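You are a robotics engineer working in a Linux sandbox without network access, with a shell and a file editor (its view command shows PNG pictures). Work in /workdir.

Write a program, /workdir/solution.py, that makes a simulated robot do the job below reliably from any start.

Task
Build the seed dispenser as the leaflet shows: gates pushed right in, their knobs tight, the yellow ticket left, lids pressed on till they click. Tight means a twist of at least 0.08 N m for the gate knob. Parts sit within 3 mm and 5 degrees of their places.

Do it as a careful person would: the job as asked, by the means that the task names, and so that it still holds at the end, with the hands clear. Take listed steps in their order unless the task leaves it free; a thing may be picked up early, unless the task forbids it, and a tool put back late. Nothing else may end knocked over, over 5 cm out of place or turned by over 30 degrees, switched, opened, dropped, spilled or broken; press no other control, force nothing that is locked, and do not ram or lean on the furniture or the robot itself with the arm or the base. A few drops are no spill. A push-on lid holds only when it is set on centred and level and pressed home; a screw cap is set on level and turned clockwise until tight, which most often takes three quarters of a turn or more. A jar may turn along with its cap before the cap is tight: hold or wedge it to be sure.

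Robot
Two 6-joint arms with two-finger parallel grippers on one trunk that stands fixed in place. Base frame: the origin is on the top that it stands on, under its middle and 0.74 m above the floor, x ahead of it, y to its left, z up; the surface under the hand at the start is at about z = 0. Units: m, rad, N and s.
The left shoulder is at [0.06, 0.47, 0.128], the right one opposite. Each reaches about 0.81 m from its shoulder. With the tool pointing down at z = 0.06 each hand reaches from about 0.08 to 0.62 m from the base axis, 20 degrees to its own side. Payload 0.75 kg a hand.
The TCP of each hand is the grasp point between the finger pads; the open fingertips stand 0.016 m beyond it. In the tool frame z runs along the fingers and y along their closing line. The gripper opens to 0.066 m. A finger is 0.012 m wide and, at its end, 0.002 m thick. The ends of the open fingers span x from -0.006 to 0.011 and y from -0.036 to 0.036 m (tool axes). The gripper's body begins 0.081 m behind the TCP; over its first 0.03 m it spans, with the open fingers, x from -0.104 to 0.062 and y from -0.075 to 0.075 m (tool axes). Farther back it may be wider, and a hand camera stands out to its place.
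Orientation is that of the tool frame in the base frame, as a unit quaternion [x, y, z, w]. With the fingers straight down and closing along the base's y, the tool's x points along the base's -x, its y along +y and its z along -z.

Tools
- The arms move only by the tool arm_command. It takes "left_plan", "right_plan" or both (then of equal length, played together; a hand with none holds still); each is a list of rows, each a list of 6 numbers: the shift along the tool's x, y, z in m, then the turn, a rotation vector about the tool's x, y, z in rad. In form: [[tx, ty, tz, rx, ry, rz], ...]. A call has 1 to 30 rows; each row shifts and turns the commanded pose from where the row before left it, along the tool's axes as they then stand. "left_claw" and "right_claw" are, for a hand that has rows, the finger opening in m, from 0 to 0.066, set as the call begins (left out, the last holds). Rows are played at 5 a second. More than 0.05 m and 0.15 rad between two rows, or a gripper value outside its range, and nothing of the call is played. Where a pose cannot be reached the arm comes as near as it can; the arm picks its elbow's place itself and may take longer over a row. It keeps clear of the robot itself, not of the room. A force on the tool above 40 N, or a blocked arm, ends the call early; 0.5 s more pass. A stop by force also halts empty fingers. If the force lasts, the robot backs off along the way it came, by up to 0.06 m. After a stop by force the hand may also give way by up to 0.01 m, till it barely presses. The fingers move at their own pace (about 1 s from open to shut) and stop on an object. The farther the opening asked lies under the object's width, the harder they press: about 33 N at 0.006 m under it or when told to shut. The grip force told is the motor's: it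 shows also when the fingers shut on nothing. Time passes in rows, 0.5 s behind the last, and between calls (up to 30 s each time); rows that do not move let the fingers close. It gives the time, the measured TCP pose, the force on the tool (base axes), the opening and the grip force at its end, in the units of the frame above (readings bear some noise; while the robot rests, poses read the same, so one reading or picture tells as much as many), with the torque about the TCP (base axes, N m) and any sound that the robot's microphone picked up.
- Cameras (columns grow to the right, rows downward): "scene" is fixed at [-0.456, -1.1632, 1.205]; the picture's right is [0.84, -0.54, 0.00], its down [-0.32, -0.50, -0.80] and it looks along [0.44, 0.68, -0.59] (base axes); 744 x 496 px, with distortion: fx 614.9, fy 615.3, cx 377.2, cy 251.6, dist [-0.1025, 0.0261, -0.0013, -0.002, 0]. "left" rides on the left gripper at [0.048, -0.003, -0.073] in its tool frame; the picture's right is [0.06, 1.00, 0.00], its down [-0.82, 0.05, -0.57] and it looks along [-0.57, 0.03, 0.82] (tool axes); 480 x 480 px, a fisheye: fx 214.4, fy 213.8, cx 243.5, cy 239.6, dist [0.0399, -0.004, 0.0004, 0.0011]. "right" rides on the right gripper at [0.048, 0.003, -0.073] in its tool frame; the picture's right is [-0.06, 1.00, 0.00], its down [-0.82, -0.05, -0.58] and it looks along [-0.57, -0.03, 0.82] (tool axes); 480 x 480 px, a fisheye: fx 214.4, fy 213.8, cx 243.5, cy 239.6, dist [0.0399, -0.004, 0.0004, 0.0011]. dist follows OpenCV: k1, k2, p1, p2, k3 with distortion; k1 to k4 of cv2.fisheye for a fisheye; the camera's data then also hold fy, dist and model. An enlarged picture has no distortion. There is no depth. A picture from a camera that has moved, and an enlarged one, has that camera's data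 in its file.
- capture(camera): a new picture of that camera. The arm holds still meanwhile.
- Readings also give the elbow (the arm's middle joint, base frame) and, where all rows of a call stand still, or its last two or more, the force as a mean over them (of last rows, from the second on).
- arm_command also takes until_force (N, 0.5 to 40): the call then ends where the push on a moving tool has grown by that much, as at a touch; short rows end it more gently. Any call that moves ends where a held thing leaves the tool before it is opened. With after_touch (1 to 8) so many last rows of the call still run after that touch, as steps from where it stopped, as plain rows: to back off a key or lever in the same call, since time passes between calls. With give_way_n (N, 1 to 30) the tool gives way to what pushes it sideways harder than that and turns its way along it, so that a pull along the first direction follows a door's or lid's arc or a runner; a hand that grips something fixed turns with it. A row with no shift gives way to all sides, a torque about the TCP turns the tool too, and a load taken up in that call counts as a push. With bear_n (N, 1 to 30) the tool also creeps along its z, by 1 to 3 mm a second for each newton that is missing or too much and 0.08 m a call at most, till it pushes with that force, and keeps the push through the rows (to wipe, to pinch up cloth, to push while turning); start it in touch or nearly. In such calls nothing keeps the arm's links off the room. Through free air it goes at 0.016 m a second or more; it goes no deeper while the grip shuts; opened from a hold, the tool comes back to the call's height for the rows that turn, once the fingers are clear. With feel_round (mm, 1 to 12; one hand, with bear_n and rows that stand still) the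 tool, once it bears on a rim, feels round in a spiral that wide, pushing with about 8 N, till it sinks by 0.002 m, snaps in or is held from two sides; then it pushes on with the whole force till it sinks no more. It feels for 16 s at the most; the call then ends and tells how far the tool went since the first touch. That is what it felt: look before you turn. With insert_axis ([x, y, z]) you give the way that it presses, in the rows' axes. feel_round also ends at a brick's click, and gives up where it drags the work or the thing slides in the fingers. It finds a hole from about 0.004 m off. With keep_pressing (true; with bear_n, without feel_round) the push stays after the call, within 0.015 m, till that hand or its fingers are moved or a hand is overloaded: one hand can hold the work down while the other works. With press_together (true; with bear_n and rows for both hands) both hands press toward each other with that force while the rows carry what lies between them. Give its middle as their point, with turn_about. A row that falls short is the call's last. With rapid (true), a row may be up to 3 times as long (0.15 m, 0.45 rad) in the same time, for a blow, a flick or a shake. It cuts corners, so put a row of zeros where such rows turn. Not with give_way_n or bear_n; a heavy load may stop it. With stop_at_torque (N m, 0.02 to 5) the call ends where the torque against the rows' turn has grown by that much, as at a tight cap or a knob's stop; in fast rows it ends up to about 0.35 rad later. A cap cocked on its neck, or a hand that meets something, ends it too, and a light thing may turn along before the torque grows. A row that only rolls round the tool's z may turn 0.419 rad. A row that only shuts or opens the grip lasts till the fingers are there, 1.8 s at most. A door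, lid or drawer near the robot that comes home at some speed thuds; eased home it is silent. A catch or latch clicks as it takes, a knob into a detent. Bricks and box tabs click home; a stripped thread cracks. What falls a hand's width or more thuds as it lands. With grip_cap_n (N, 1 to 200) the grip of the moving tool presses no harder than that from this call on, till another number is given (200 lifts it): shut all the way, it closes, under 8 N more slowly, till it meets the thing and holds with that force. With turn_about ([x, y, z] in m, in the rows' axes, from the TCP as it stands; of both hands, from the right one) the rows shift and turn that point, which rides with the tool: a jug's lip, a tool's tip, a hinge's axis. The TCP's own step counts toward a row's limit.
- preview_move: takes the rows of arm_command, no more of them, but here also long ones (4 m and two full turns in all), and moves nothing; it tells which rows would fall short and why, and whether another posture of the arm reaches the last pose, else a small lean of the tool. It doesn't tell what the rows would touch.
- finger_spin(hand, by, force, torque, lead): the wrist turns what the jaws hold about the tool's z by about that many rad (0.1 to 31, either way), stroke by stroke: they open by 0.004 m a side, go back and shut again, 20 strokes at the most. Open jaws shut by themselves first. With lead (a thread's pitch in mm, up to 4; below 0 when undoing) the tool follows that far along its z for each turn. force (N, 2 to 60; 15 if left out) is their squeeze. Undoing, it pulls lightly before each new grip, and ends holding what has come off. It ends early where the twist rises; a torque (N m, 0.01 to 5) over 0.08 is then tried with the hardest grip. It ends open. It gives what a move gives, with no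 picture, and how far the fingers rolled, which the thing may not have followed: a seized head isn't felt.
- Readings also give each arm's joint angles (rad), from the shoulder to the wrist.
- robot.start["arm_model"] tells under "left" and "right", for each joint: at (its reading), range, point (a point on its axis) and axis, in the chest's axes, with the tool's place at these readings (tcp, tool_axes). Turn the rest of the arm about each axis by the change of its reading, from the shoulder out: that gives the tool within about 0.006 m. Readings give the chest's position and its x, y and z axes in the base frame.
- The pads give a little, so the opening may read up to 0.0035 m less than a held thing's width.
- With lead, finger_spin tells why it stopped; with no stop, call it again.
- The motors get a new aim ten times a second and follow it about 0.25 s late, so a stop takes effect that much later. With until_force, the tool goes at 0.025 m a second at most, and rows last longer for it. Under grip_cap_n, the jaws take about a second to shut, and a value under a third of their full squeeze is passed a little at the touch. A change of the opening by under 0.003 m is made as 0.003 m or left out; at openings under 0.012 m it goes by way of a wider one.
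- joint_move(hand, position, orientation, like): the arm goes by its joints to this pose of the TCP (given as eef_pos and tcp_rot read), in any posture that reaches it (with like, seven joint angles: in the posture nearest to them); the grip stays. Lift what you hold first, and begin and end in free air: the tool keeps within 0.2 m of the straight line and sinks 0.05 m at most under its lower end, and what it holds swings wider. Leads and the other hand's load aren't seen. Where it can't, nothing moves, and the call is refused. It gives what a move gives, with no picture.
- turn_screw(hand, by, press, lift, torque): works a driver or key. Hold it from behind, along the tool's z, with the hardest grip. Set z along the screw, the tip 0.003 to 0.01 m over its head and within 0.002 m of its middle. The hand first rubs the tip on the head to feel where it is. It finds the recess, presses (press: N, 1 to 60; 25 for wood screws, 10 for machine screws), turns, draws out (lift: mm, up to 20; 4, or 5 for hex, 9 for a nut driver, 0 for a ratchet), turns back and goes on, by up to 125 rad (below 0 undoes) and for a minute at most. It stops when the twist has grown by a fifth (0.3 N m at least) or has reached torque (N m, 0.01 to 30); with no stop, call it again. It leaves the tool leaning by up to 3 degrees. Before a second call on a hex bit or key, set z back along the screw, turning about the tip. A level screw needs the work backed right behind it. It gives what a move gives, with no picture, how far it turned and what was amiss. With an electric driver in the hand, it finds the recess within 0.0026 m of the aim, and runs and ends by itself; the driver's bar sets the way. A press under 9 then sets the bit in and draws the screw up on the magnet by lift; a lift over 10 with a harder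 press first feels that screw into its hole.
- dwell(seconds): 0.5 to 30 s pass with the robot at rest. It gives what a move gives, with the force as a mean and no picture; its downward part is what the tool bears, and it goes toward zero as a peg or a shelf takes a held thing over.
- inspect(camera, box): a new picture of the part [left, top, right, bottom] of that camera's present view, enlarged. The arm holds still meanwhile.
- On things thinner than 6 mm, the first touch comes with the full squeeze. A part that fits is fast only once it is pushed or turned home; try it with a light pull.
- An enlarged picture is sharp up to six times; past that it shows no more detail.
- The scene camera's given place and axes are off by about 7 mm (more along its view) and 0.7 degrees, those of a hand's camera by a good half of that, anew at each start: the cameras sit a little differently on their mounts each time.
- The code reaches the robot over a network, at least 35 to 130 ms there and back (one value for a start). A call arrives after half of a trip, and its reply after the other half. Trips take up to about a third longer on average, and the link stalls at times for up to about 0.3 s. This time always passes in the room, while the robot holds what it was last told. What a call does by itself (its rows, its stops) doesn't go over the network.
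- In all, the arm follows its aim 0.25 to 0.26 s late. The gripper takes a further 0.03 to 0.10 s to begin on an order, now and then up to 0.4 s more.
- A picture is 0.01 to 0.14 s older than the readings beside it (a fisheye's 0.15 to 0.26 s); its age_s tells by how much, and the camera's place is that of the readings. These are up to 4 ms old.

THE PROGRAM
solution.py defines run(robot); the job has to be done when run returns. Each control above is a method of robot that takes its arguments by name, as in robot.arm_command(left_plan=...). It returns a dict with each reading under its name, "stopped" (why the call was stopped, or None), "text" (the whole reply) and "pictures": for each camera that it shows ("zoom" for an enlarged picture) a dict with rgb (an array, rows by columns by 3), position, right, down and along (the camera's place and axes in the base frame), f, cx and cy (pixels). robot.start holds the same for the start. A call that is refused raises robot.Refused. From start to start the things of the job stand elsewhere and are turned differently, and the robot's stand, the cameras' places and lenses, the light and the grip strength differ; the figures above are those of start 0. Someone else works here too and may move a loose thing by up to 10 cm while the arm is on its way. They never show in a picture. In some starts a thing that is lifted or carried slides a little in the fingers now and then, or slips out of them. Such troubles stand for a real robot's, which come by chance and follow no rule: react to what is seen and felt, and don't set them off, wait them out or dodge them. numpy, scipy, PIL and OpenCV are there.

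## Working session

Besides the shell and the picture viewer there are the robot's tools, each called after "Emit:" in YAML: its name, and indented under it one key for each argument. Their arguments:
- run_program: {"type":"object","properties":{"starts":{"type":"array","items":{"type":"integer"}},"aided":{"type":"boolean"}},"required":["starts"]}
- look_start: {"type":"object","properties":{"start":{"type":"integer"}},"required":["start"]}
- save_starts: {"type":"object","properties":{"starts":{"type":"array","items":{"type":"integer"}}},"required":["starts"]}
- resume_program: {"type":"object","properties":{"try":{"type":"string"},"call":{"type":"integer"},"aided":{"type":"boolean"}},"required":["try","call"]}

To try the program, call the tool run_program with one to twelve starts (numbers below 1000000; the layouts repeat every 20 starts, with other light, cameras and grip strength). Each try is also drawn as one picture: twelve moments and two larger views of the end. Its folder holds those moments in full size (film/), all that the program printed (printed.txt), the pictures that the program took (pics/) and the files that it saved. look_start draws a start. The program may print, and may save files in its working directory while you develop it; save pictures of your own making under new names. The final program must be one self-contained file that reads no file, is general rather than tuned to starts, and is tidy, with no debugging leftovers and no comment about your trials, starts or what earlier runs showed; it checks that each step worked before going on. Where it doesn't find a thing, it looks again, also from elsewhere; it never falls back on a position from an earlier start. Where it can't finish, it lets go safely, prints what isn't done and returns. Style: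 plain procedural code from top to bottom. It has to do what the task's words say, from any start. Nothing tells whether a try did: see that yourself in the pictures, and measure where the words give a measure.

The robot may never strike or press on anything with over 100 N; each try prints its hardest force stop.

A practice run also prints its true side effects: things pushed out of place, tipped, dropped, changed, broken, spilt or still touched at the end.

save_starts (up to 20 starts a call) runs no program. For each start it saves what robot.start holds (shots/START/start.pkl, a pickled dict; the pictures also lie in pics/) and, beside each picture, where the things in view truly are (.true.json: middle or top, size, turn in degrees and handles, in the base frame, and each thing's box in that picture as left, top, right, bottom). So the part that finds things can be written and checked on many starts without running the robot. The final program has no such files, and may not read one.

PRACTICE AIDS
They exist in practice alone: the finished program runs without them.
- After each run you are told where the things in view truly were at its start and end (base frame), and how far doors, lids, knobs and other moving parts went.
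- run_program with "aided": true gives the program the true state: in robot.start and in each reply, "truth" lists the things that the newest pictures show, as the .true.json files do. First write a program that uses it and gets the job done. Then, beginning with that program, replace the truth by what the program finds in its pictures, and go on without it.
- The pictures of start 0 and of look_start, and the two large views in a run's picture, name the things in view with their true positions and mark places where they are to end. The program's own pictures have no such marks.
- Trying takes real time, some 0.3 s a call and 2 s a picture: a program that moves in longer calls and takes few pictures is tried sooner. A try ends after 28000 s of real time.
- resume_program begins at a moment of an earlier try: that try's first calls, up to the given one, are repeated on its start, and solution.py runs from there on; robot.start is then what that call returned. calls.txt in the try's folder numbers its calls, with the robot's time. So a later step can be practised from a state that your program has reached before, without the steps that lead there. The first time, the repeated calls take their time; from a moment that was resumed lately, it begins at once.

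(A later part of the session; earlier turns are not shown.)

```bash
cd /workdir; cat src/g_look.py src/h_find.py
```

```text
# ---------------------------------------------------------------- looking

GOOD_MATCH = 0.35


def convinces(found):
    """Whether enough of a model's edges were found; of a large model a smaller share will do."""
    return found["count"] >= 20 and found["match"] > min(GOOD_MATCH, 0.22 + 3 / np.sqrt(found["count"]))


def fisheye_pixels(hand, rays):
    lens = state.lens[hand]
    K = np.array([[lens["f"], 0, lens["cx"]], [0, lens["fy"], lens["cy"]], [0, 0, 1]])
    return cv2.fisheye.distortPoints(np.array([rays], float), K, np.array(lens["dist"], float))[0]


def photograph(hand, points, margin=0.06):
    """An enlarged picture that shows these points."""
    let_drift()
    X = carry(inv(where(hand + " camera")), points)
    rays = (X[:, :2] / X[:, 2:].clip(0.02)).clip(-1.9, 1.9)
    middle = (rays.min(0) + rays.max(0)) / 2
    half = np.maximum((rays.max(0) - rays.min(0)) / 2 + margin, 0.12)
    a, b, c, d = fisheye_pixels(hand, middle + half * [(-1, -1), (1, -1), (-1, 1), (1, 1)])
    window = np.clip([max(a[0], c[0]), max(a[1], b[1]), min(b[0], d[0]), min(c[1], d[1])], [0, 0, 20, 20], [460, 460, 480, 480])
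    window[2:] = np.maximum(window[2:], window[:2] + 20)
    view = prepare(state.robot.inspect(camera=hand, box=[int(round(v)) for v in window])["pictures"]["zoom"])
    view["hand"] = hand
    return view


def outline_of(names):
    return np.vstack([carry(where(name), corners_of(MODELS[kind_of(name)])) for name in names])


def in_the_way(eye, model, T, bodies):
    """Those of the bodies that may hide some of a model from the eye."""
    target = carry(T, middle_of(model)) - eye
    distance = np.linalg.norm(target)
    kept = []
    for other, U in bodies:
        centre = carry(U, middle_of(other)) - eye
        along = np.clip(centre @ target / distance ** 2, 0, 1)
        if np.linalg.norm(centre - along * target) < radius_of(other) + along * radius_of(model):
            kept.append((other, U))
    return kept


def blockers_for(view, model, T, but):
    hand = view["hand"]
    bodies = thing_bodies(but) + arm_bodies(hand)[:2] + arm_bodies(other_hand(hand))
    return in_the_way(where(hand + " camera")[:3, 3], model, T, bodies)


def body_of(names):
    """One model of several things, in the frame of the first."""
    if len(names) == 1:
        return MODELS[kind_of(names[0])]
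    back = inv(where(names[0]))
    return merge([(MODELS[kind_of(name)], back @ where(name)) for name in names])


def placed(view):
    return dict(view, eye=where(view["hand"] + " camera"))


def fit_in(view, model, T, cov, blockers, start=None):
    """A fit to one picture, with what the picture alone tells. With a start, it looks no farther than that."""
    if start is None:
        found = fit([placed(view)], model, T, cov, blockers)
    else:
        found = polish([placed(view)], model, start, T, np.linalg.cholesky(cov), blockers)
    information = np.linalg.inv(found["cov"]) - np.linalg.inv(cov)
    return dict(found, information=information, slope=np.linalg.solve(cov, untwist(inv(T) @ found["pose"])))


def accept(view, name, found, floor, centre):
    """Updates the beliefs by a fit, which is trusted to no better than the covariance floor about a point of the model."""
    change = untwist(inv(where(name)) @ found["pose"])
    about = adjoint(pose(*centre))
    soften = np.linalg.inv(np.eye(6) + found["information"] @ (about @ floor @ about.T + np.diag(0.05 * change) ** 2))
    absorb(relative(name, view["hand"] + " camera")[0], soften @ found["information"],
           soften @ (found["information"] @ change + found["slope"]))


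def overlaps(model, T, but):
    """Whether a model at T would stand where a known thing stands."""
    standing = [name for name in state.things if name not in but and state.parent[name] is None]
    points = carry(T, (middle_of(model) + some_points(model) * 3) / 4)
    for other, U in state.furniture + [(MODELS[kind_of(name)], where(name)) for name in standing]:
        local = carry(inv(U), points)
        if ((local > other["low"] - [0, 0, 0.1]) & (local < other["high"] + [0, 0, 0.1])).all(1).mean() > 0.1:
            return True
    return False


def guesses(view, model, around, reach, turns, cov, but):
    """Fits of a model that lies level somewhere around a pose, the best first."""
    eye = where(view["hand"] + " camera")
    fits = []
    likely = sweep(dict(view, eye=eye), model, around, reach, turns, step=min(0.004, max(0.002, radius_of(model) / 14)))
    for T in islice((T for T in likely if not overlaps(model, T, but)), 6):
        blockers = blockers_for(view, model, T, but)
        fits.append(fit_in(view, model, T, cov, blockers))
        fits[-1]["share"] = fits[-1]["count"] / max(1, (~hidden(model["points"], carry(inv(T), eye[:3, 3]), model["opaque"])).sum())
    return sorted(fits, key=lambda f: -f["match"] * min(1, f["share"] / 0.6))


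def sense(view, names, floor=spread(0.2, 0.2)):
    """Fits things, taken as one body, near where they are believed to be. Tells whether they are there."""
    model, T = body_of(names), where(names[0])
    cov = 1.5 * relative(names[0], view["hand"] + " camera")[1] + spread(0.3, 0.2)
    doubt = np.sqrt(cov[0, 0] + cov[1, 1])
    if doubt > 0.012 and state.parent[names[0]] is None:
        narrowed = np.linalg.inv(np.linalg.inv(cov) + np.linalg.inv(spread((4, 4, 1000), (90, 90, 3))))
        found = (guesses(view, model, T, min(0.08, 2.5 * doubt), 8, narrowed, names) + [{"count": 0}])[0]
    else:
        found = fit_in(view, model, T, cov, blockers_for(view, model, T, names))
    if convinces(found):
        accept(view, names[0], found, floor, middle_of(model))
    return convinces(found)


def sense_together(views, name, leeway):
    """Fits a part to the pictures of both hands at once, which leaves less room for a false fit. If it suits
    them clearly better somewhere within the covariance leeway, it has shifted. Tells whether it was seen."""
    def doubt(view):
        return 1.5 * relative(name, view["hand"] + " camera")[1] + spread(0.3, 0.2)

    model, cov, seen = MODELS[kind_of(name)], min(map(doubt, views), key=np.trace), False
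    blockers = [body for view in views for body in blockers_for(view, model, where(name), [name])]
    both, shifted = [fit([placed(view) for view in views], model, where(name), c, blockers) for c in (cov, cov + leeway)]
    if shifted["match"] > max(GOOD_MATCH, 1.1 * both["match"] + 0.02):
        believe(name, state.parent[name], inv(where(state.parent[name])) @ shifted["pose"], cov + leeway / 9)
        both = shifted
    for view in views if both["match"] > 0.8 * GOOD_MATCH else ():
        found = fit_in(view, model, where(name), doubt(view), blockers, both["pose"])
        if convinces(found):
            accept(view, name, found, spread(0.2, 0.25), middle_of(model))
            seen = True
    return seen


def calibrate_fingers(hand):
    """Finds where the camera truly sits on the hand, by the fingers that it sees."""
    for opening in (0.066, 0.03):
        set_claw(hand, opening)
        model, name = finger_creases(opening_of(hand)), hand + " fingers"
        view = photograph(hand, carry(where(name), model["points"]))
        for attempt in range(2):
            cov = relative(name, hand + " camera")[1] + spread(0.3, 0.2)
            found = fit_in(view, model, where(name), cov, ())
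            if found["match"] > GOOD_MATCH:
                accept(view, name, found, spread(0.15, 0.15), (0, 0, 0))
    set_claw(hand, 0.066)


def viewpoints(hand, target, distance, tilt):
    """Reachable tool poses from which the hand's camera looks at a point past the fingers, the handiest first."""
    obstacles, found = obstacles_for(hand), []
    ahead = np.degrees(np.arctan2(*(target - SHOULDER[hand])[1::-1]))
    for lean in (0, 15, 30, 45, 60, 75):
        for aside in (0, -25, 25, -50, 50, -75, 75):
            T = pointing(*target, ahead + aside, lean) @ pose(-0.045, 0, 0.073 - distance)
            q = joints_to(hand, T)
            if q is not None and q[2] > 0.6 and arm_clearance(hand, q, obstacles, enough=0.03) > 0.025:
                found.append((abs(lean - tilt) + 0.3 * abs(aside), T))
    return [T for _, T in sorted(found, key=lambda f: f[0])]


# ---------------------------------------------------------------- finding the parts

# Where the search for each kind begins, counted from the foot (x, y, yaw), and how far it is likely turned from that.
SEARCH = {"pan": (-0.02, 0.2, 95, 45), "bracket": (-0.22, 0.16, 0, 45), "grid": (0.18, 0.15, 0, 45),
          "block": (0.06, 0.32, 0, 45), "gate": (-0.18, 0, 0, 45), "spout": (-0.05, -0.22, 0, 40),
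          "hopper": (0.06, -0.22, 0, 35), "rack": (0.02, -0.36, 0, 40), "lid": (-0.2, -0.15, 0, 45),
          "knob": (-0.2, -0.25, 0, 15)}
ON_TABLE = spread((30, 30, 0.2), (0.1, 0.1, 15))


def level(T, z=0.0):
    return pose(T[0, 3], T[1, 3], z, yaw_of(T))


def with_contents(name):
    return [other for other in state.things if other == name] + \
           [other for other in state.things if other != name and carried_by(other, name)]


def anchor(view, but=(), most=3):
    """Corrects the arm's errors by the known things that fill most of a picture."""
    back, shown = inv(where(view["hand"] + " camera")), []
    for name in state.things:
        if state.parent[name] is None and name not in but:
            model = MODELS[kind_of(name)]
            X = carry(back @ where(name), model["points"])
            uv = project(view, X)
            inside = (X[:, 2] > 0.02) & (uv > 0).all(1) & (uv < 480).all(1)
            if inside.mean() > 0.6:
                shown.append((inside.mean() * radius_of(model), name))
    for _, name in sorted(shown, reverse=True)[:most]:
        sense(view, with_contents(name), spread(0.4, 0.3))


def nearer_hand(point):
    return "left" if point[1] > 0.02 else "right"


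def look_over(centre, reach, height, attempt=0, hand=None):
    """A picture of a square of the table."""
    hand = hand or nearer_hand(centre)
    target = np.array([centre[0], centre[1], 0.3 * height])
    poses = viewpoints(hand, target, min(0.36, 2.2 * reach + 0.7 * height), 10 + 25 * (attempt % 2))
    if not poses:
        park(other_hand(hand))
        poses = viewpoints(hand, target, 0.3, 30)
    if not poses:
        return None
    travel(hand, poses[min(2 * attempt, len(poses) - 1)], claw=None if held_in(hand) else 0.066)
    return photograph(hand, np.array(slab(centre[0], centre[1], 2 * reach, 2 * reach, 0, 0.3 * height)), 0.0)


def enter(name, T):
    """Adds a thing that stands on the table, and what it holds, to the known things."""
    believe(name, None, level(T), ON_TABLE)
    if name not in state.things:
        state.things.append(name)
        for inner, U in CONTENTS.get(name, ()):
            believe(inner, name, U, spread((0.5, 0.5, 0.3), (1.2, 1.2, 0.5)))
            state.things.append(inner)


def search(names, around, turns, attempt=0):
    """Looks for things of one kind near a pose, and tells which of them it didn't find."""
    kind, names, reach = kind_of(names[0]), list(names), 0.12
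    inner = [(MODELS[kind_of(n)], U) for n, U in CONTENTS.get(kind, ()) if n not in state.things or state.parent[n] == kind]
    model = merge([(MODELS[kind], np.eye(4))] + inner)
    view = look_over(around[:3, 3], reach + 0.5 * radius_of(MODELS[kind]), model["high"][2], attempt)
    if view is None:
        return names
    ignored = [other for name in names for other in with_contents(name)]
    anchor(view, ignored)
    believe("probe", None, around, spread(0.01, 0.01))
    doubt = np.sqrt(np.diag(relative("probe", view["hand"] + " camera")[1]))
    cov = spread((3, 3, 0.7 + doubt[2] / MM), (0.3 + doubt[3] / DEG, 0.3 + doubt[4] / DEG, 3))
    for found in guesses(view, model, around, reach, turns, cov, ignored):
        if not names or found["match"] < GOOD_MATCH or overlaps(model, found["pose"], ignored):
            continue
        close = photograph(view["hand"], carry(found["pose"], corners_of(model)))
        again = fit_in(close, model, found["pose"], cov, blockers_for(close, model, found["pose"], ignored))
        if again["match"] > GOOD_MATCH + 0.05:
            name = names.pop(0)
            enter(name, again["pose"])
            accept(close, name, again, spread(0.4, 0.3), middle_of(model))
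            ignored = [other for other in ignored if other not in with_contents(name)]
    return names


def find(names, around, turns):
    """Searches outward from a pose until these things of one kind are found."""
    shifts = [(0, 0)] + sorted(product(np.arange(-4, 5) * 0.13, np.arange(-7, 8) * 0.13), key=np.linalg.norm)
    for attempt, shift in enumerate(shifts):
        T = pose(*shift) @ around
        if 0.02 < T[0, 3] < 0.72 and abs(T[1, 3] - 0.08) < 0.55 or not any(shift):
            names = search(names, T, turns if attempt == 0 else min(90, 2 * turns), attempt if attempt < 2 else 0)
        if not names:
            return
    raise Trouble("can't find the " + kind_of(names[0]))


def find_leaflet():
    """The leaflet's stand behind the parts, which the arms have to keep clear of."""
    around = pose(*where("foot")[:2, 3]) @ pose(0.16, -0.2)
    for T in viewpoints("right", carry(around, (0.06, 0, 0.1)), 0.4, 50)[:12:3]:
        travel("right", T)
        view = photograph("right", carry(around, corners_of(LEAFLET_STAND)))
        for found in guesses(view, LEAFLET_STAND, around, 0.1, 20, spread((4, 4, 3), (0.5, 1, 2)), ())[:1]:
            if convinces(found):
                return state.furniture.append((LEAFLET_STAND, found["pose"]))
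    raise Trouble("can't find the leaflet")


def survey():
    """Calibrates both hands and finds every part."""
    state.parked = {hand: False for hand in HANDS}
    state.unknown = [(build_model([box(100, 750, -380, 380, 0, 125), box(270, 750, 380, 620, 0, 125),
                                   box(600, 900, -400, 200, 0, 260)], spacing=500), np.eye(4))]
    for hand in HANDS:
        park(hand)
        calibrate_fingers(hand)
    find(["foot"], pose(0.4, 0.12), 15)
    for kind, (x, y, yaw, turns) in SEARCH.items():
        if kind == "spout":
            park("left")
            view = look_over(where("foot")[:3, 3] - [0.05, 0, 0], 0.17, 0.03, hand="right")
            if view is not None:
                anchor(view)
            find_leaflet()
        names = [kind + " 1", kind + " 2"] if kind in ("gate", "spout", "hopper", "lid", "knob") else [kind]
        find(names, pose(*where("foot")[:2, 3]) @ pose(x, y, 0, yaw), turns)
    state.unknown = []
```

```bash
cd /workdir; cat src/i_plan.py src/j_take.py
```

```text
# ---------------------------------------------------------------- the leaflet, and how to hold each part

# The steps in their order: the kind of part and its side (1 left, -1 right, 0 middle).
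LEAFLET = [("panel", -1), ("panel", 1), ("pan", 0), ("grid", 0), ("bracket", 0)] + \
          [(kind, side) for kind in ("spout", "gate", "knob", "hopper", "pane", "ticket", "lid") for side in (-1, 1)]

# For each kind: what takes it, its place in that (mm), how deep it goes in (mm) and how hard it is pressed home (N).
SEATS = {"panel": ("foot", (0, 84, 12), 24, 9), "pan": ("foot", (0, 0, 12), 5, 2), "grid": ("pan", (0, 0, 4), 14, 2),
         "bracket": ("foot", (0, 0, 99), 25, 10), "spout": ("bracket", (0, 45, -6), 36, 7),
         "gate": ("spout", (-27, 0, 39.8), 60, 4.5), "knob": ("gate", (-36, 0, 17.8), 9.2, 3),
         "hopper": ("spout", (0, 0, 49), 15, 8), "pane": ("hopper", (-22, 0, 43.5), 63.5, 0),
         "ticket": ("hopper", (-42.6, 0, 92), 12, 2), "lid": ("hopper", (0, 0, 108.5), 6.5, 25)}

APPROACHES = {"pan": 135, "grid": 135, "lid": 35}

# The steps by which a tip enters a mouth: how far before it, and how much too high (mm).
# The gate comes in high and is then laid on the shelf in front of its slot.
STRAIGHT_IN = [(6, 0), (4, 0), (2, 0), (0, 0), (-2, 0), (-4, 0)]
ENTRIES = {"gate": [(5, 3), (1, 3), (-3, 3), (-5, 1.5), (-6, 0), (-7, -0.7), (-10, -0.5), (-13, -0.3), (-16, 0)],
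           "knob": [(6, 0), (4, 0), (2, 0), (0, 0), (-1.2, 0), (-3.5, 0)]}

# Where the pads may pinch each kind (x, y, z in mm), the hand's yaw there, the width held and the opening before.
GRIPS = {"panel": [(0, 0, 98, 0, 12, 30)],
         "pan": [(-48.9, 0, 12.5, -90, 2.2, 18), (48.9, 0, 12.5, -90, 2.2, 18)],
         "grid": [(0, 0, 8, 0, 46.4, 58), (-18, 0, 8, 0, 46.4, 58)],
         "bracket": [(0, 0, 23, 0, 52.6, 66)],
         "spout": [(0, 0, 57, 0, 49, 66), (0, 0, 57, -90, 49, 66)],
         "gate": [(-36, 0, 11, 0, 15.7, 30)],
         "knob": [(-4, 0, 11, 0, 25, 42)],
         "hopper": [(0, 0, 103, 0, 58, 66), (36.5, 0, 105, -90, 3, 20), (8, -27.5, 105, 0, 3, 20), (8, 27.5, 105, 0, 3, 20)],
         "pane": [(0, 2, 57, -90, 3, 13)],
         "ticket": [(0, 4, 38, -90, 3, 16)],
         "lid": [(0, 0, 17, 0, 6.9, 24)]}
# The flat parts are passed from hand to hand, and the giver holds them low on one side.
GIVING_GRIPS = {"pane": [(0, -19, 38, 90, 3, 16)], "ticket": [(0, -16, 22, 90, 3, 16)]}
PINCH = pose(-0.004, 0, -0.011)
SAME_WHEN_TURNED = {"panel": 180, "pan": 180, "grid": 180, "pane": 180, "lid": 180, "knob": 30}


def seat_for(kind, side):
    holder, (x, y, z), depth, force = SEATS[kind]
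    return SimpleNamespace(side=side, holder=state.mounted.get((holder, side)) or state.mounted[holder, 0],
                           pose=pose(x * MM, side * y * MM, z * MM), depth=depth * MM, force=force,
                           drop=0.0175 if kind == "pane" else 0.0, approach=APPROACHES.get(kind, depth + 20) * MM,
                           steps=np.array(ENTRIES.get(kind, STRAIGHT_IN)) * MM, out=np.array([-1, 0, 0] if kind == "gate" else [0, 0, 1]))


def short_of(seat, distance):
    """A part's pose when it still has that far to go into its seat."""
    return where(seat.holder) @ pose(*seat.out * distance) @ seat.pose


def grips_of(kind, places=GRIPS):
    """The ways to hold a kind of part, each with the tool's pose in the part's frame."""
    grips = []
    for rank, (x, y, z, yaw, width, opening) in enumerate(places[kind]):
        tilts = (60, 50) if places is GIVING_GRIPS else (0,) if kind == "knob" else (0, 10, 20, 30, 40, 50)
        for flip, tilt in product((0, 180) if len(tilts) > 2 else (0,), tilts):
            height = z + 2.2 * np.sin(2 * tilt * DEG)
            grips.append(SimpleNamespace(tool=pointing(x * MM, y * MM, height * MM, yaw + flip, tilt) @ PINCH, width=width * MM,
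                                         opening=opening * MM, cost=rank / 2 + ((tilt - tilts[0]) / 25) ** 2))
    return grips


def turns_of(kind):
    return [pose(yaw=yaw) for yaw in range(0, 360, SAME_WHEN_TURNED.get(kind, 360))]


def strain(hand, poses, opening, obstacles, margin=0.007):
    """How awkward it is for the empty hand to work at some tool poses; infinite where it can't."""
    joints = [joints_to(hand, T) for T in poses]
    if any(q is None for q in joints):
        return np.inf
    worst = 0.0
    for T, q in zip(poses, joints):
        bodies = hand_bodies(T, opening)
        fingers, rest = clearance(bodies[:2], obstacles), clearance(bodies[2:] + link_bodies(hand, q), obstacles)
        if fingers < 0.001 or rest < margin:
            return np.inf
        worst = max(worst, 12 * max(0, 1.0 - q[2]) ** 2 + 100 * (0.02 - rest) + 300 * max(0, 0.004 - fingers)
                    + 0.1 * q[5] ** 2 + 6 * max(0, 0.7 - q[4]) ** 2 + 6 * max(0, abs(q[5]) - 2.4) ** 2)
    return worst


def strain_at(hand, T, grip, obstacles):
    """The strain of taking or leaving a part that stands at T."""
    return strain(hand, [T @ grip.tool, backed(T @ grip.tool, 0.025), backed(T @ grip.tool, 0.06),
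                         raised(T @ grip.tool, 0.03)], grip.opening, obstacles)


def mounting_grips(hand, kind, seat):
    """The grips with which a hand can put a part into its seat, each with its cost."""
    obstacles, usable = obstacles_for(hand, other_arm=False), []
    for grip in grips_of(kind):
        poses = [short_of(seat, d) @ grip.tool for d in (seat.drop, seat.depth, seat.approach)]
        cost = grip.cost + strain(hand, poses + [backed(poses[0], 0.04)], grip.opening, obstacles, 0.002)
        if cost < np.inf:
            usable.append((cost, grip))
    return usable


def best_take(hand, kind, T, grips, obstacles):
    """The cheapest way to take a part that stands at T: its cost, the grip, and the turn that leaves the part the same."""
    best = (np.inf, None, None)
    for cost, grip in sorted(grips, key=lambda g: g[0]):
        for turned in turns_of(kind) if cost < best[0] else ():
            total = cost + strain_at(hand, T @ turned, grip, obstacles)
            if total < best[0]:
                best = (total, grip, turned)
    return best


def free_places(name):
    """Poses on the table, between the arms, where a part could stand clear of all else; the handiest first."""
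    model, obstacles = MODELS[kind_of(name)], obstacles_for("left", [name], other_arm=False)
    places = [pose(x, y, 0, yaw) for x in np.arange(0.14, 0.5, 0.025) for y in np.arange(-0.15, 0.4, 0.025) for yaw in (0, 30, -30, 60)]
    middle = np.array([0.27, 0.03]) if where(name)[1, 3] < 0.1 else np.array([0.33, 0.35])
    for T in sorted(places, key=lambda T: np.linalg.norm(T[:2, 3] - middle) + abs(yaw_of(T)) / 1500):
        if clearance([(model, T)], obstacles, floor=False) > 0.012:
            yield T


def best_move(name, mounting):
    """The cheapest way for either hand to set a part down where the left hand can take it for mounting."""
    kind, best = kind_of(name), (np.inf,)
    obstacles = obstacles_for("left", [name], other_arm=False)
    takes = [(grip.cost + strain_at(hand, where(name) @ turned, grip, obstacles), hand, grip, turned)
             for hand in HANDS for grip in grips_of(kind) for turned in turns_of(kind)]
    takes = sorted((take for take in takes if take[0] < np.inf), key=lambda take: take[0])[:8]
    for count, T in enumerate(free_places(name)):
        if count > 25 and best[0] < 3 + count / 15 or count > 400:
            break
        later = best_take("left", kind, T, mounting, obstacles)[0] - min(cost for cost, _ in mounting)
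        for cost, hand, grip, turned in takes:
            if cost + later < best[0]:
                best = min(best, (cost + later + strain_at(hand, T, grip, obstacles), hand, grip, turned, T), key=lambda b: b[0])
    return best


def best_meeting(name, mounting):
    """Where the right hand should hold out a flat part, and the grip with which the left hand takes it there."""
    best, giving = (np.inf,), state.grip["right"]
    room = obstacles_for("right", other_arm=False)
    for x, y, z, roll in product((0.27, 0.22), (0.0, -0.06), (0.18, 0.24), (0, -15, 15)):
        T = pose(x, y, z, roll=roll)
        tool = T @ inv(state.value[name])
        cost = strain("right", [tool, backed(tool, 0.05)], giving.opening, room)
        if cost < best[0]:
            obstacles = obstacles_for("left", [name], other_arm=False, extra=hand_bodies(tool, giving.opening))
            for more, grip in mounting:
                total = cost + more + strain("left", [backed(T @ grip.tool, d) for d in (0, 0.06)], grip.opening, obstacles)
                best = min(best, (total, tool, grip), key=lambda b: b[0])
    return best


# ---------------------------------------------------------------- taking and leaving parts

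JUST_TAKEN = spread((1.5, 0.3, 1.5), (1, 2, 1))
SLIDING = spread((1, 0.1, 1), (0.3, 1.2, 0.3))
SLIPPING = spread((4, 0.2, 4), (1, 6, 1))
NUDGED = spread((0.7, 0.7, 0.01), (0.01, 0.01, 0.4))


def about_pinch(name, cov):
    """A covariance about the pinch point, in the tool's axes, told in the axes of the held part."""
    A = adjoint(inv(PINCH @ state.value[name]))
    return A @ cov @ A.T


def standing_on(name):
    """The thing on the table that carries a part, or the part itself."""
    return name if state.parent[name] in (None,) + HANDS else standing_on(state.parent[name])


def look_at_loose(hand, name):
    """Learns the exact place of a part that is to be taken."""
    base = standing_on(name)
    if state.parent[base] is None:
        loosen(base, NUDGED)
    view = photograph(hand, outline_of(with_contents(base)), 0.1)
    for thing in dict.fromkeys([base, name]):
        if not sense(view, with_contents(thing)):
            raise Trouble("the %s is not where it was" % kind_of(thing), thing)


def leeway_of(name):
    """How far a part may have shifted unnoticed."""
    return about_pinch(name, SLIPPING) if state.parent[name] in HANDS else spread(2.5, 2)


def is_held(hand, name):
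    return -0.005 < opening_of(hand) - state.grip[hand].width < 0.003 and \
        sense_together([photograph(hand, outline_of([name]), 0.1)], name, leeway_of(name))


def check_held(hand, name):
    if not is_held(hand, name):
        raise Trouble("the %s is not in the hand" % kind_of(name))


def close_on(hand, name, grip, turned):
    """Shuts the fingers on a part, which they draw to their middle and turn their way."""
    set_claw(hand, 0.0)
    if not -0.005 < opening_of(hand) - grip.width < 0.003:
        raise Trouble("the fingers missed the " + kind_of(name))
    off = untwist(PINCH @ inv(where(hand)) @ where(name) @ turned @ grip.tool @ inv(PINCH)) * [1, 0, 1, 0, 1, 0]
    state.value[name] = inv(PINCH) @ twist(off) @ PINCH @ inv(grip.tool)
    believe(name, hand, state.value[name], about_pinch(name, JUST_TAKEN))
    state.grip[hand] = grip


def grasp(hand, name, grip, turned):
    """Goes to a part, looking again on the way, and shuts the fingers on it."""
    def goal(distance):
        return backed(where(name) @ turned @ grip.tool, distance)

    travel(hand, goal(0.06), claw=grip.opening)
    look_at_loose(hand, name)
    glide(hand, goal(0.03), rest=2)
    look_at_loose(hand, name)
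    nudge(hand, goal(0.024))
    nudge(hand, goal(0.019))
    glide(hand, goal(0.003), 0.006)
    steer(hand, goal(0), within=1.2, tries=3)
    close_on(hand, name, grip, turned)


def take(hand, name, grip, turned):
    """Picks a loose part up and lifts it clear."""
    park(other_hand(hand))
    grasp(hand, name, grip, turned)
    glide(hand, raised(where(hand), 0.04), 0.008, rest=2)
    check_held(hand, name)


def relax(hand):
    """Takes the push off the arm, so that it doesn't spring when the fingers open."""
    send(hand, [state.q[hand] + state.droop[hand]], 0.006)


def withdraw(hand):
    set_claw(hand, state.grip[hand].opening)
    glide(hand, backed(where(hand), 0.045), 0.009, rest=2)


def put_down(hand, name, T):
    """Stands a held part on the table."""
    travel(hand, raised(T, 0.03) @ inv(state.value[name]))
    loosen(name, about_pinch(name, SLIDING))
    check_held(hand, name)
    glide(hand, raised(T, 0.004) @ inv(state.value[name]), 0.006)
    for height in (0.001, -0.0015):
        nudge(hand, raised(T, height) @ inv(state.value[name]))
    relax(hand)
    believe(name, None, level(where(name)), spread((2, 2, 0.2), (0.1, 0.1, 2)))
    withdraw(hand)
    look_at_loose(hand, name)


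def hand_over(name, mounting):
    """The right hand passes a flat part to the left hand."""
    meeting = best_meeting(name, mounting)
    if meeting[0] == np.inf:
        raise Trouble("the hands can't meet")
    travel("right", meeting[1])
    loosen(name, about_pinch(name, SLIDING))
    check_held("right", name)
    grasp("left", name, meeting[2], np.eye(4))
    withdraw("right")
    check_held("left", name)


def fetch(names, seat):
    """Gets one of some like parts into the left hand, held so that it can be mounted. Tells which it is."""
    kind = kind_of(names[0])
    mounting = mounting_grips("left", kind, seat)
    if not mounting:
        raise Trouble("the %s's seat is out of reach" % kind)
    for name in held_in("left"):
        if any(np.allclose(grip.tool, state.grip["left"].tool) for _, grip in mounting):
            return name
    if kind in GIVING_GRIPS:
        if not held_in("right"):
            giving = [(grip.cost, grip) for grip in grips_of(kind, GIVING_GRIPS)]
            _, grip, turned = best_take("right", kind, where(names[0]), giving, obstacles_for("right", other_arm=False))
            if grip is None:
                raise Trouble("no hand can take the " + kind)
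            take("right", names[0], grip, turned)
        hand_over(held_in("right")[0], mounting)
        return held_in("left")[0]
    for hand in HANDS:
        for name in held_in(hand):
            put_down(hand, name, state.bound_for)
    for moves in range(3):
        obstacles = obstacles_for("left", other_arm=False)
        (cost, grip, turned), name = min(((best_take("left", kind, where(n), mounting, obstacles), n) for n in names),
                                         key=lambda take: take[0][0])
        if cost < min(cost for cost, _ in mounting) + 2 + 2 * moves:
            take("left", name, grip, turned)
            return name
        move, other = min(((best_move(n, mounting), n) for n in names), key=lambda move: move[0][0])
        if move[0] < np.inf:
            state.bound_for = move[4]
            take(move[1], other, move[2], move[3])
            put_down(move[1], other, move[4])
    raise Trouble("no hand can take the " + kind)
```

```bash
cd /workdir; cat src/k_fit.py src/m_main.py; cat dev/z_dev.py dev/go.sh dev/build.sh dev/ov.sh dev/ph.py
```

```text
# ---------------------------------------------------------------- fitting a held part into its seat

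STIFFNESS, JOINT_STIFFNESS = 1000.0, np.array([150, 220, 320, 90, 110, 25])
THREAD, PITCH, TIGHT = 0.0068, 0.001, 0.2


def play_of(name):
    """How far a mounted part may lie from the middle of its seat."""
    return spread((2.5, 0.4, 0.3), (0.3, 0.3, 0.8)) if kind_of(name) == "gate" else spread(0.4, 0.4)


def tool_for(name, seat, distance):
    return short_of(seat, distance) @ inv(state.value[name])


def offset_from(name, seat):
    """How far a part is from its seat: the distance still to go, the shift aside, and the turn."""
    d = untwist(inv(short_of(seat, 0)) @ where(name))
    return d[:3] @ seat.out, d[:3] - (d[:3] @ seat.out) * seat.out, d[3:]


def shown_share(eye, model, T, bodies):
    points = carry(T, some_points(model))
    clear = ~hidden(some_points(model), carry(inv(T), eye), model["opaque"])
    count = clear.sum()
    for other, U in in_the_way(eye, model, T, bodies):
        clear &= ~hidden(carry(inv(U), points), carry(inv(U), eye), other["opaque"])
    return clear.sum() / max(1, count)


def watch(hand, name, seat):
    """Takes the idle hand to where its camera shows a part go into its seat."""
    worker, model = other_hand(hand), MODELS[kind_of(name)]
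    working = [reach_for(worker, tool_for(name, seat, d)) for d in (seat.depth + 0.005, 0.02)]
    busy = [body for q in working for body in hand_bodies(true_tool(worker, q), 0.066) + link_bodies(worker, q)]
    obstacles = obstacles_for(hand, extra=busy)
    T = short_of(seat, seat.depth)
    target = carry(T, middle_of(model) * [1, 1, 0.5])
    choices = []
    for yaw in range(0, 121, 15):
        for tilt in (40, 55, 70, 85):
            for distance in (0.18, 0.24, 0.3):
                tool = pointing(*target, yaw_of(T) + (yaw if hand == "right" else -yaw), tilt) @ pose(-0.045, 0, 0.073 - distance)
                q = joints_to(hand, tool)
                if q is not None and q[2] > 0.6:
                    choices.append((abs(yaw - 50) / 150 + abs(tilt - 62) / 150 + distance, q, tool))
    usable = []
    for cost, q, tool in choices:
        if arm_clearance(hand, q, obstacles, 0.066, 0.03) > 0.024:
            eye = carry(tool, state.value[hand + " camera"][:3, 3])
            cost -= shown_share(eye, model, T, thing_bodies([name]) + busy[:3])
            cost -= shown_share(eye, MODELS[kind_of(seat.holder)], where(seat.holder), thing_bodies([name, seat.holder]))
            usable.append((cost, q, tool))
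    for _, q, tool in sorted(usable, key=lambda c: c[0])[:6]:
        if find_path(hand, q) is not None:
            return travel(hand, tool, claw=0.066)


def look_at_joint(name, seat):
    """Looks at a part and its seat with both cameras. Tells whether the part was seen."""
    built = [thing for thing in with_contents("foot") if thing != name]
    near = [seat.holder] + [thing for thing in with_contents(seat.holder) if thing not in (name, seat.holder)]
    views = [photograph(hand, outline_of([name] + near)) for hand in HANDS if not state.parked[hand]]
    if not any([sense(view, body) for view in views for body in ([built] if seat.holder == "foot" else [built, near])]):
        raise Trouble("the dispenser is not where it was", "foot")
    return sense_together(views, name, leeway_of(name))


def tip_of(name, seat):
    """The middle of the end of a held part that goes in first, in the tool frame."""
    return carry(state.value[name], np.where(seat.out < 0, MODELS[kind_of(name)]["high"], 0))


def line_up(hand, name, seat):
    """Brings a held part's tip to just before the mouth of its seat, by the pictures."""
    loosen("foot", NUDGED)
    if seat.holder != "foot":
        loosen(seat.holder, play_of(seat.holder))
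    loosen(name, about_pinch(name, SLIDING))
    if not look_at_joint(name, seat):
        raise Trouble("the %s is not in the hand" % kind_of(name))
    glide(hand, raised(tool_for(name, seat, seat.depth + 0.013), seat.steps[0, 1]), 0.006)
    nudge(hand, raised(tool_for(name, seat, seat.depth + 0.009), seat.steps[0, 1]), tip_of(name, seat))
    look_at_joint(name, seat)


def advance(hand, name, seat, distance, aside=(0, 0, 0)):
    """A short move to that far from the seat, but never back."""
    distance = min(distance, offset_from(name, seat)[0])
    nudge(hand, short_of(seat, distance) @ pose(*aside) @ inv(state.value[name]), tip_of(name, seat))


def has_entered(name, seat):
    return offset_from(name, seat)[0] < seat.depth + seat.steps[-2, 0] - 0.0002


def press(hand, seat, force):
    """Pushes toward a seat till the hand has fallen as far behind its command as that force takes."""
    way = -where(seat.holder)[:3, :3] @ seat.out
    start, sent = where(hand)[:3, 3], 0.0
    for step in range(6):
        missing = force / STIFFNESS - sent + (where(hand)[:3, 3] - start) @ way
        if missing < 0.0008:
            break
        send(hand, [joints_for(hand, pose(*way * missing) @ tool_at(hand, state.aim[hand]))], 0.003, rest=1)
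        sent += missing


def roll(hand, angle, step, **limit):
    """Turns the tool about its own axis, clockwise for a positive angle. Tells whether a limit stopped it."""
    for part in np.diff(np.linspace(0, angle, 1 + int(np.ceil(abs(angle) / step / 30)))):
        count = int(np.ceil(abs(part) / step))
        note(state.robot.arm_command(**{hand + "_plan": [[0, 0, 0, 0, 0, part / count]] * count}, **limit))
        state.aim[hand] = state.aim[hand] + np.eye(6)[5] * MIRROR[hand] * part
        if state.reply["stopped"]:
            state.aim[hand] = state.q[hand]
            if "torque" not in state.reply["stopped"]:
                raise Trouble("the %s arm was stopped: %s" % (hand, state.reply["stopped"]))
            return True
    return False


def room_to_roll(hand, way):
    """How far the wrist can still turn clockwise (way 1) or back (way -1)."""
    return way * 2.7 - MIRROR[hand][5] * state.aim[hand][5]


def feels_tight(hand):
    """Twists a little further, step by step, till the knob resists with well over the torque that is asked."""
    for step in range(10):
        roll(hand, 0.025, 0.025)
        if -np.dot(state.reply[hand + "_moment"], where(hand)[:3, 2]) > TIGHT:
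            return True
    return False


def screw_on(hand, name, seat):
    """Turns a knob that sits on its stud, stroke by stroke, till it is tight."""
    park(other_hand(hand))
    advance(hand, name, seat, THREAD - 0.003)
    turned = 0.0
    for stroke in range(11):
        angle = room_to_roll(hand, 1)
        if roll(hand, angle, 0.3 if turned < 24 else 0.1, stop_at_torque=0.1) and feels_tight(hand):
            return relax(hand)
        turned += angle
        if stroke == 0:
            relax(hand)
        set_claw(hand, 0.038)
        roll(hand, room_to_roll(hand, -1), 0.4)
        centred = where(hand).copy()
        centred[:3, 3] = (short_of(seat, max(0, THREAD - PITCH * turned / (2 * np.pi))) @ state.grip[hand].tool)[:3, 3]
        steer(hand, centred, within=1.5, tries=1)
        set_claw(hand, 0.0)
        if abs(opening_of(hand) - state.grip[hand].width) > 0.004:
            raise Trouble("the knob has left the fingers")
    raise Trouble("the knob doesn't get tight")


def click_on(hand, name, seat):
    """Presses a lid harder and harder till it clicks."""
    state.clicked = False
    glide(hand, tool_for(name, seat, 0), 0.003)
    brace = -2.5 * jacobian(hand, state.q[hand])[2] / JOINT_STIFFNESS
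    for step in range(16):
        clicked = state.clicked
        send(hand, [state.aim[hand] + brace], 0.003, rest=1)
        if clicked or state.reply[hand + "_force"][2] > 35:
            break
    if not state.clicked:
        relax(hand)
        raise Trouble("the lid doesn't click")


def lead_in(hand, name, seat):
    """Carries a held part to its seat and leads its tip in."""
    to_go, aside, _ = offset_from(name, seat)
    if to_go < seat.approach and np.linalg.norm(aside) < 0.015:
        glide(hand, pose(*where(seat.holder)[:3, :3] @ seat.out * (seat.approach - to_go)) @ where(hand), 0.006, rest=2)
    travel(hand, raised(tool_for(name, seat, seat.approach), seat.steps[0, 1]))
    if seat.approach > seat.depth + 0.03:
        look_at_joint(name, seat)
        steer(hand, tool_for(name, seat, seat.approach - 0.005), within=2)
        glide(hand, tool_for(name, seat, seat.depth + 0.027), 0.008)
    watch(other_hand(hand), name, seat)
    for attempt in range(4):
        line_up(hand, name, seat)
        for before, high in seat.steps:
            advance(hand, name, seat, seat.depth + before, (0, 0, high))
        if not has_entered(name, seat):
            relax(hand)
            look_at_joint(name, seat)
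        if has_entered(name, seat):
            return
        glide(hand, tool_for(name, seat, seat.depth + 0.02), 0.006, rest=2)
    raise Trouble("the %s won't go in" % kind_of(name))


def drive_home(hand, name, seat):
    """Takes a part that has entered its seat the rest of the way, and lets go of it."""
    if kind_of(name) == "knob":
        screw_on(hand, name, seat)
        slot = seat_for("gate", seat.side)
        press(hand, slot, slot.force)
        believe(seat.holder, slot.holder, slot.pose, play_of(seat.holder))
    elif kind_of(name) == "lid":
        click_on(hand, name, seat)
    else:
        glide(hand, tool_for(name, seat, seat.drop), 0.004)
        press(hand, seat, seat.force)
    relax(hand)
    left_at = inv(where(seat.holder)) @ where(name) @ pose(0, 0, -seat.drop)
    believe(name, seat.holder, seat.pose if kind_of(name) in ("knob", "pane") else left_at,
            spread((1, 0.3, 1.5), (0.3, 0.5, 0.3)) if kind_of(name) == "pane" else spread(1.5, 1.2))
    withdraw(hand)
    look_at_joint(name, seat)


def sits_right(name, seat):
    to_go, aside, skewed = offset_from(name, seat)
    if kind_of(name) == "knob":
        return abs(to_go) < 0.002 and sits_right(seat.holder, seat_for("gate", seat.side))
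    return abs(to_go) < 0.002 and np.linalg.norm(aside) < 0.0025 and np.linalg.norm(skewed) < 3 * DEG


def install(hand, name, seat):
    lead_in(hand, name, seat)
    drive_home(hand, name, seat)
    if not sits_right(name, seat):
        raise Trouble("the %s is not in its place" % kind_of(name))
    believe(name, seat.holder, seat.pose, play_of(name))


# ---------------------------------------------------------------- the job

def back_off(hand):
    """Draws an empty hand back from whatever it was at."""
    if opening_of(hand) < 0.06:
        set_claw(hand, max(opening_of(hand) + 0.012, state.grip[hand].opening if hand in state.grip else 0))
    for T in (backed(where(hand), 0.04), raised(where(hand), 0.04)):
        if joints_to(hand, T) is not None:
            return glide(hand, T, 0.009)


def recover():
    """Finds out what the hands still hold, and where the things are that have gone astray."""
    for hand in HANDS:
        regain_aim(hand)
        send(hand, [state.aim[hand]], rest=3)
        for name in held_in(hand):
            if not is_held(hand, name):
                believe(name, None, level(where(name)), ON_TABLE)
                state.astray.add(name)
        if not held_in(hand) and not state.parked[hand]:
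            back_off(hand)
    for name in sorted(state.astray):
        find([name], level(where(name)), 90)
        state.astray.remove(name)


def mount(kind, side):
    """One step of the leaflet, tried again after each trouble."""
    for attempt in range(6):
        try:
            if attempt:
                recover()
            seat = seat_for(kind, side)
            names = [name for name in state.things if kind_of(name) == kind and name not in state.mounted.values()]
            name = fetch(["ticket 1" if side > 0 else "ticket 2"] if kind == "ticket" else names, seat)
            install("left", name, seat)
            state.mounted[kind, side] = name
            return
        except Trouble as trouble:
            print("%s: %s" % (kind, trouble.args[0]))
            state.astray.update(trouble.args[1:])
    raise Trouble("the %s could not be mounted" % kind)


# ================================================================ dev instrumentation
import time, pickle, os, traceback
from PIL import Image
np.set_printoptions(precision=2,suppress=True,linewidth=200)
DEV=SimpleNamespace(calls=0,shots=[],t0=time.time(),cpu0=time.process_time(),moves=[],n=0,verbose=False)
U6=np.array([1e3,1e3,1e3,1/DEG,1/DEG,1/DEG])
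class Counted:
    def __init__(s,r): s.r=r; s.start=r.start; s.Refused=r.Refused
    def __getattr__(s,k):
        f=getattr(s.r,k)
        def g(**a):
            DEV.calls+=1; r=f(**a)
            if k!='inspect':
                extra=[l for l in r['text'].split('\n') if not l.startswith(('clock','left_','right_','chest','left joints','right joints','truth'))]
                if extra: log('   >',k,' | '.join(extra)[:400])
            return r
        return g
import builtins
def log(*a):
    with open('log.txt','a') as f: builtins.print('[%d %.0fs]'%(DEV.calls,state.reply['clock'] if hasattr(state,'reply') else 0),*a,file=f)
def print(*a): log('PRINT',*a);builtins.print('[%d]'%DEV.calls,*a,flush=True)
def show(T): return np.r_[T[:3,3]*1e3,Rotation.from_matrix(T[:3,:3]).as_euler('ZYX',degrees=True)[::-1]]
def draw(view,model,T,label,prior=None):
    im=(255*(view['rgb']/255.)**.75).astype(np.uint8)[::-1,::-1].copy()
    C=where(view['hand']+' camera') if 'eye0' not in view else view['eye0']
    for P,col in ((prior,(0,255,255)),(T,(255,0,0))):
        if P is None: continue
        s=sight(view,model,inv(C)@P)
        for x,y in np.round(479-s['uv']).astype(int)[::1 if P is T else 4]: im[y,x]=col
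    cv2.putText(im,label,(3,14),0,.45,(255,0,255),1)
    DEV.n+=1;os.makedirs('ov',exist_ok=True);Image.fromarray(im).save('ov/%04d_%d.jpg'%(DEV.n,DEV.calls),quality=92)
_accept=accept
def accept(view,name,found,floor,centre):
    d=untwist(inv(where(name))@found['pose']);sd=np.sqrt(np.diag(relative(name,view['hand']+' camera')[1]))
    log('  accept #%d'%DEV.n,view['hand'][0],name,'m=%.2f n=%d'%(found['match'],found['count']),'d',(d*U6).round(1),'sd',(sd*U6).round(1))
    _accept(view,name,found,floor,centre)
_sense=sense
def sense(view,names,*a,**k):
    DEV.last=None;m=_sense(view,names,*a,**k)
    if not m: log('  NO MATCH #%d'%DEV.n,view['hand'][0],names[:2],DEV.last)
    return m
_fit_in=fit_in
def fit_in(view,model,T,cov,blockers,start=None):
    f=_fit_in(view,model,T,cov,blockers,start)
    DEV.last=(round(f['match'],2),f['count'])
    if not getattr(DEV,'quiet',0): draw(view,model,f['pose'],'%d %s m=%.2f n=%d'%(DEV.n+1,view['hand'],f['match'],f['count']),T)
    return f
_guesses=guesses
def guesses(view,model,*a):
    DEV.quiet=1;r=_guesses(view,model,*a);DEV.quiet=0
    log('  guesses',['%.2f/%.1f@%d,%d,%d'%(f['match'],f['share'],*show(f['pose'])[[0,1,5]]) for f in r])
    if r: draw(view,model,r[0]['pose'],'%d sweep %.2f'%(DEV.n+1,r[0]['match']))
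    return r
_send=send
def send(hand,path,*a,**k):
    q0=state.q[hand];_send(hand,path,*a,**k)
    if DEV.verbose and hand=='left' and DEV.verbose[0] in state.parent:
        s=DEV.verbose
        if state.parent[s[0]]==hand and not getattr(DEV,'screw',0): o=offset_from(*s);log('    mv go %.1f aside %s turn %s F %s M %s e %s op %.1f'%(o[0]*1e3,(o[1]*1e3).round(1),(o[2]/DEG).round(1),state.reply[hand+'_force'],state.reply[hand+'_moment'],((state.aim[hand]-state.q[hand])/DEG).round(1),opening_of(hand)*1e3))
    DEV.moves.append((DEV.calls,hand,q0,state.q[hand],state.aim[hand],state.reply[hand+'_force'],state.reply[hand+'_moment']))
def report():
    for n in state.slot:
        if n=='probe': continue
        v=state.value[n];sd=np.sqrt(np.diag(state.cov)[state.slot[n]])
        if v.ndim==1: print('  ',n.ljust(14),v/DEG,sd/DEG)
        else: print('  ',n.ljust(14),str(state.parent[n]).ljust(9),show(v).round(1),(sd*U6).round(1))
def checkpoint(tag):
    os.makedirs('ck',exist_ok=True)
    pickle.dump({k:v for k,v in vars(state).items() if k!='robot'},open('ck/%d.pkl'%DEV.calls,'wb'))
    log('CHECKPOINT',tag,'call',DEV.calls,'real %.0f cpu %.0f'%(time.time()-DEV.t0,time.process_time()-DEV.cpu0))
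def restore(robot,path):
    vars(state).update(pickle.load(open(path,'rb')));state.robot=robot
    for k,v in dict(way={h:np.zeros(6) for h in HANDS},droop={h:np.zeros(6) for h in HANDS},furniture=[(POLE,np.eye(4))],astray=set(),unsure=set(),clicked=False,grip={}).items(): vars(state).setdefault(k,v)
    if not state.mounted: state.mounted={('foot',0):'foot'}
    for (k,s),n in state.mounted.items():
        if k in('bracket','spout'): state.value[n]=seat_for(k,s).pose
    for h in HANDS:
        for n in held_in(h): loosen(n,spread(1.5,1.5))
    DEV.calls=int(os.path.basename(path)[:-4]);note(robot.start)
def finish():
    pickle.dump(DEV.moves,open('moves.pkl','wb'));print('END mounted',len(state.mounted)-1,'real %.0f cpu %.0f'%(time.time()-DEV.t0,time.process_time()-DEV.cpu0))
def wrap(fname,before=None,after=None):
    f=globals()[fname]
    def g(*a,**k):
        if before: before(*a,**k)
        r=f(*a,**k)
        if after: after(r,*a,**k)
        return r
    globals()[fname]=g
def gdesc(g):
    T=g.tool@inv(PINCH);return 'grip %s yaw %d tilt %d'%((T[:3,3]*1e3).round(),round(np.degrees(np.arctan2(T[1,1],T[0,1]))-90+180)%360-180,round(np.degrees(np.arccos(-T[2,2]))))
def osum(name,seat):
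    o=offset_from(name,seat);return 'go %.1f aside %s turn %s'%(o[0]*1e3,(o[1]*1e3).round(1),(o[2]/DEG).round(1))
wrap('grasp',lambda h,n,g,t:log('GRASP',h,n,gdesc(g),show(where(n)).round()),lambda r,h,n,g,t:log('  opening %.1f'%(opening_of(h)*1e3),'grip',state.reply[h+'_gripper_force']))
wrap('check_held',None,lambda r,h,n:log('  in hand',show(PINCH@state.value[n]@state.grip[h].tool@inv(PINCH)).round(1)))
wrap('put_down',lambda h,n,T:log('PUT',h,n,show(T).round()))
def _inst(h,n,s): DEV.verbose=(n,s);checkpoint('holding '+n)
wrap('install',_inst)
wrap('look_at_joint',None,lambda r,n,s:log('  LOOK',n,r,osum(n,s)))
wrap('has_entered',None,lambda r,n,s:log('ENTER',n,r,osum(n,s)))
wrap('mount',lambda k,s:log('STEP',k,s),lambda r,k,s:checkpoint('done %s %d'%(k,s)))
def _scr(*a): DEV.screw=1
def _scr2(*a): DEV.screw=0
wrap('screw_on',_scr,_scr2)
wrap('roll',None,lambda r,h,a,s,**k:log('    roll %.2f'%a,r,osum(*DEV.verbose),'Mz',state.reply[h+'_moment'][2]) if a>0 else 0)
def _ph(v,*a,**k):
    os.makedirs('ph',exist_ok=True)
    pickle.dump(({k:v for k,v in vars(state).items() if k not in('robot','reply')},{k:x for k,x in state.reply.items() if k!='pictures'},{k:x for k,x in v.items() if k not in('tone',)}),open('ph/%d.pkl'%DEV.calls,'wb'))
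wrap('photograph',None,_ph)
def _bel(n,p,v,c):
    if n in state.things and state.parent.get(n)==p and p is not None and getattr(DEV,'tog',0): log('  SHIFTED',n,(untwist(inv(state.value[n])@v)*U6).round(1))
wrap('believe',_bel)
def _t1(*a): DEV.tog=1
def _t0(*a): DEV.tog=0
wrap('sense_together',_t1,_t0)
wrap('recover',lambda:(log('RECOVER',{h:(held_in(h),opening_of(h)) for h in HANDS},state.astray),checkpoint('trouble')))
wrap('search',None,lambda r,n,a,*k:log('SEARCH',n,show(a)[[0,1,5]].round(),'left',r))
def steps(robot,ck,last=99):
    robot=Counted(robot)
    try:
        if ck: restore(robot,ck)
        else: start_beliefs(robot);refresh();survey();checkpoint('survey')
        for kind,side in (LEAFLET[:last] if isinstance(last,int) else last):
            if (kind,side) in state.mounted: continue
            mount(kind,side)
    except Exception as e: log(traceback.format_exc());print('ENDED BY',repr(e))
    finish()
#!/bin/bash
# go.sh RUN CALL LAST : dev build that resumes from a checkpoint
if [ "$1" = "-" ]; then ck=None; else ck="'$(ls -d /workdir/runs/$1*|head -1)/ck/$2.pkl'"; fi
echo "def run(robot): steps(robot,$ck,${3:-99})" > /workdir/dev/main.py
/workdir/dev/build.sh z_dev.py main.py; python -m py_compile /workdir/solution.py
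#!/bin/bash
# build.sh [dev files...]
cd /workdir/src; cat [a-y]_*.py $(for f in "$@"; do echo /workdir/dev/$f; done) > /workdir/solution.py
#!/bin/bash
# ov.sh run cols scale n1 n2 ...
r=$(ls -d /workdir/runs/$1*|head -1); c=$2; s=$3; shift 3; rm -f /tmp/a.png
python /workdir/dev/mont.py /tmp/a.png $c $s $(for n in "$@"; do ls $r/ov/$(printf %04d $n)_*; done)
import sys,pickle,glob
sys.path.insert(0,'/workdir');sys.path.insert(0,'/workdir/dev')
import numpy as np
import solution as S
def ph(run,call):
    st,rep,v=pickle.load(open(glob.glob('/workdir/runs/%03d_*/ph/%d.pkl'%(run,call))[0],'rb'))
    vars(S.state).update(st);S.state.reply=rep;S.refresh()
    return S.prepare(v)
def ob(run,call,name):
    v=ph(run,call);return [v,S.inv(S.where(v['hand']+' camera'))@S.where(name)]
```

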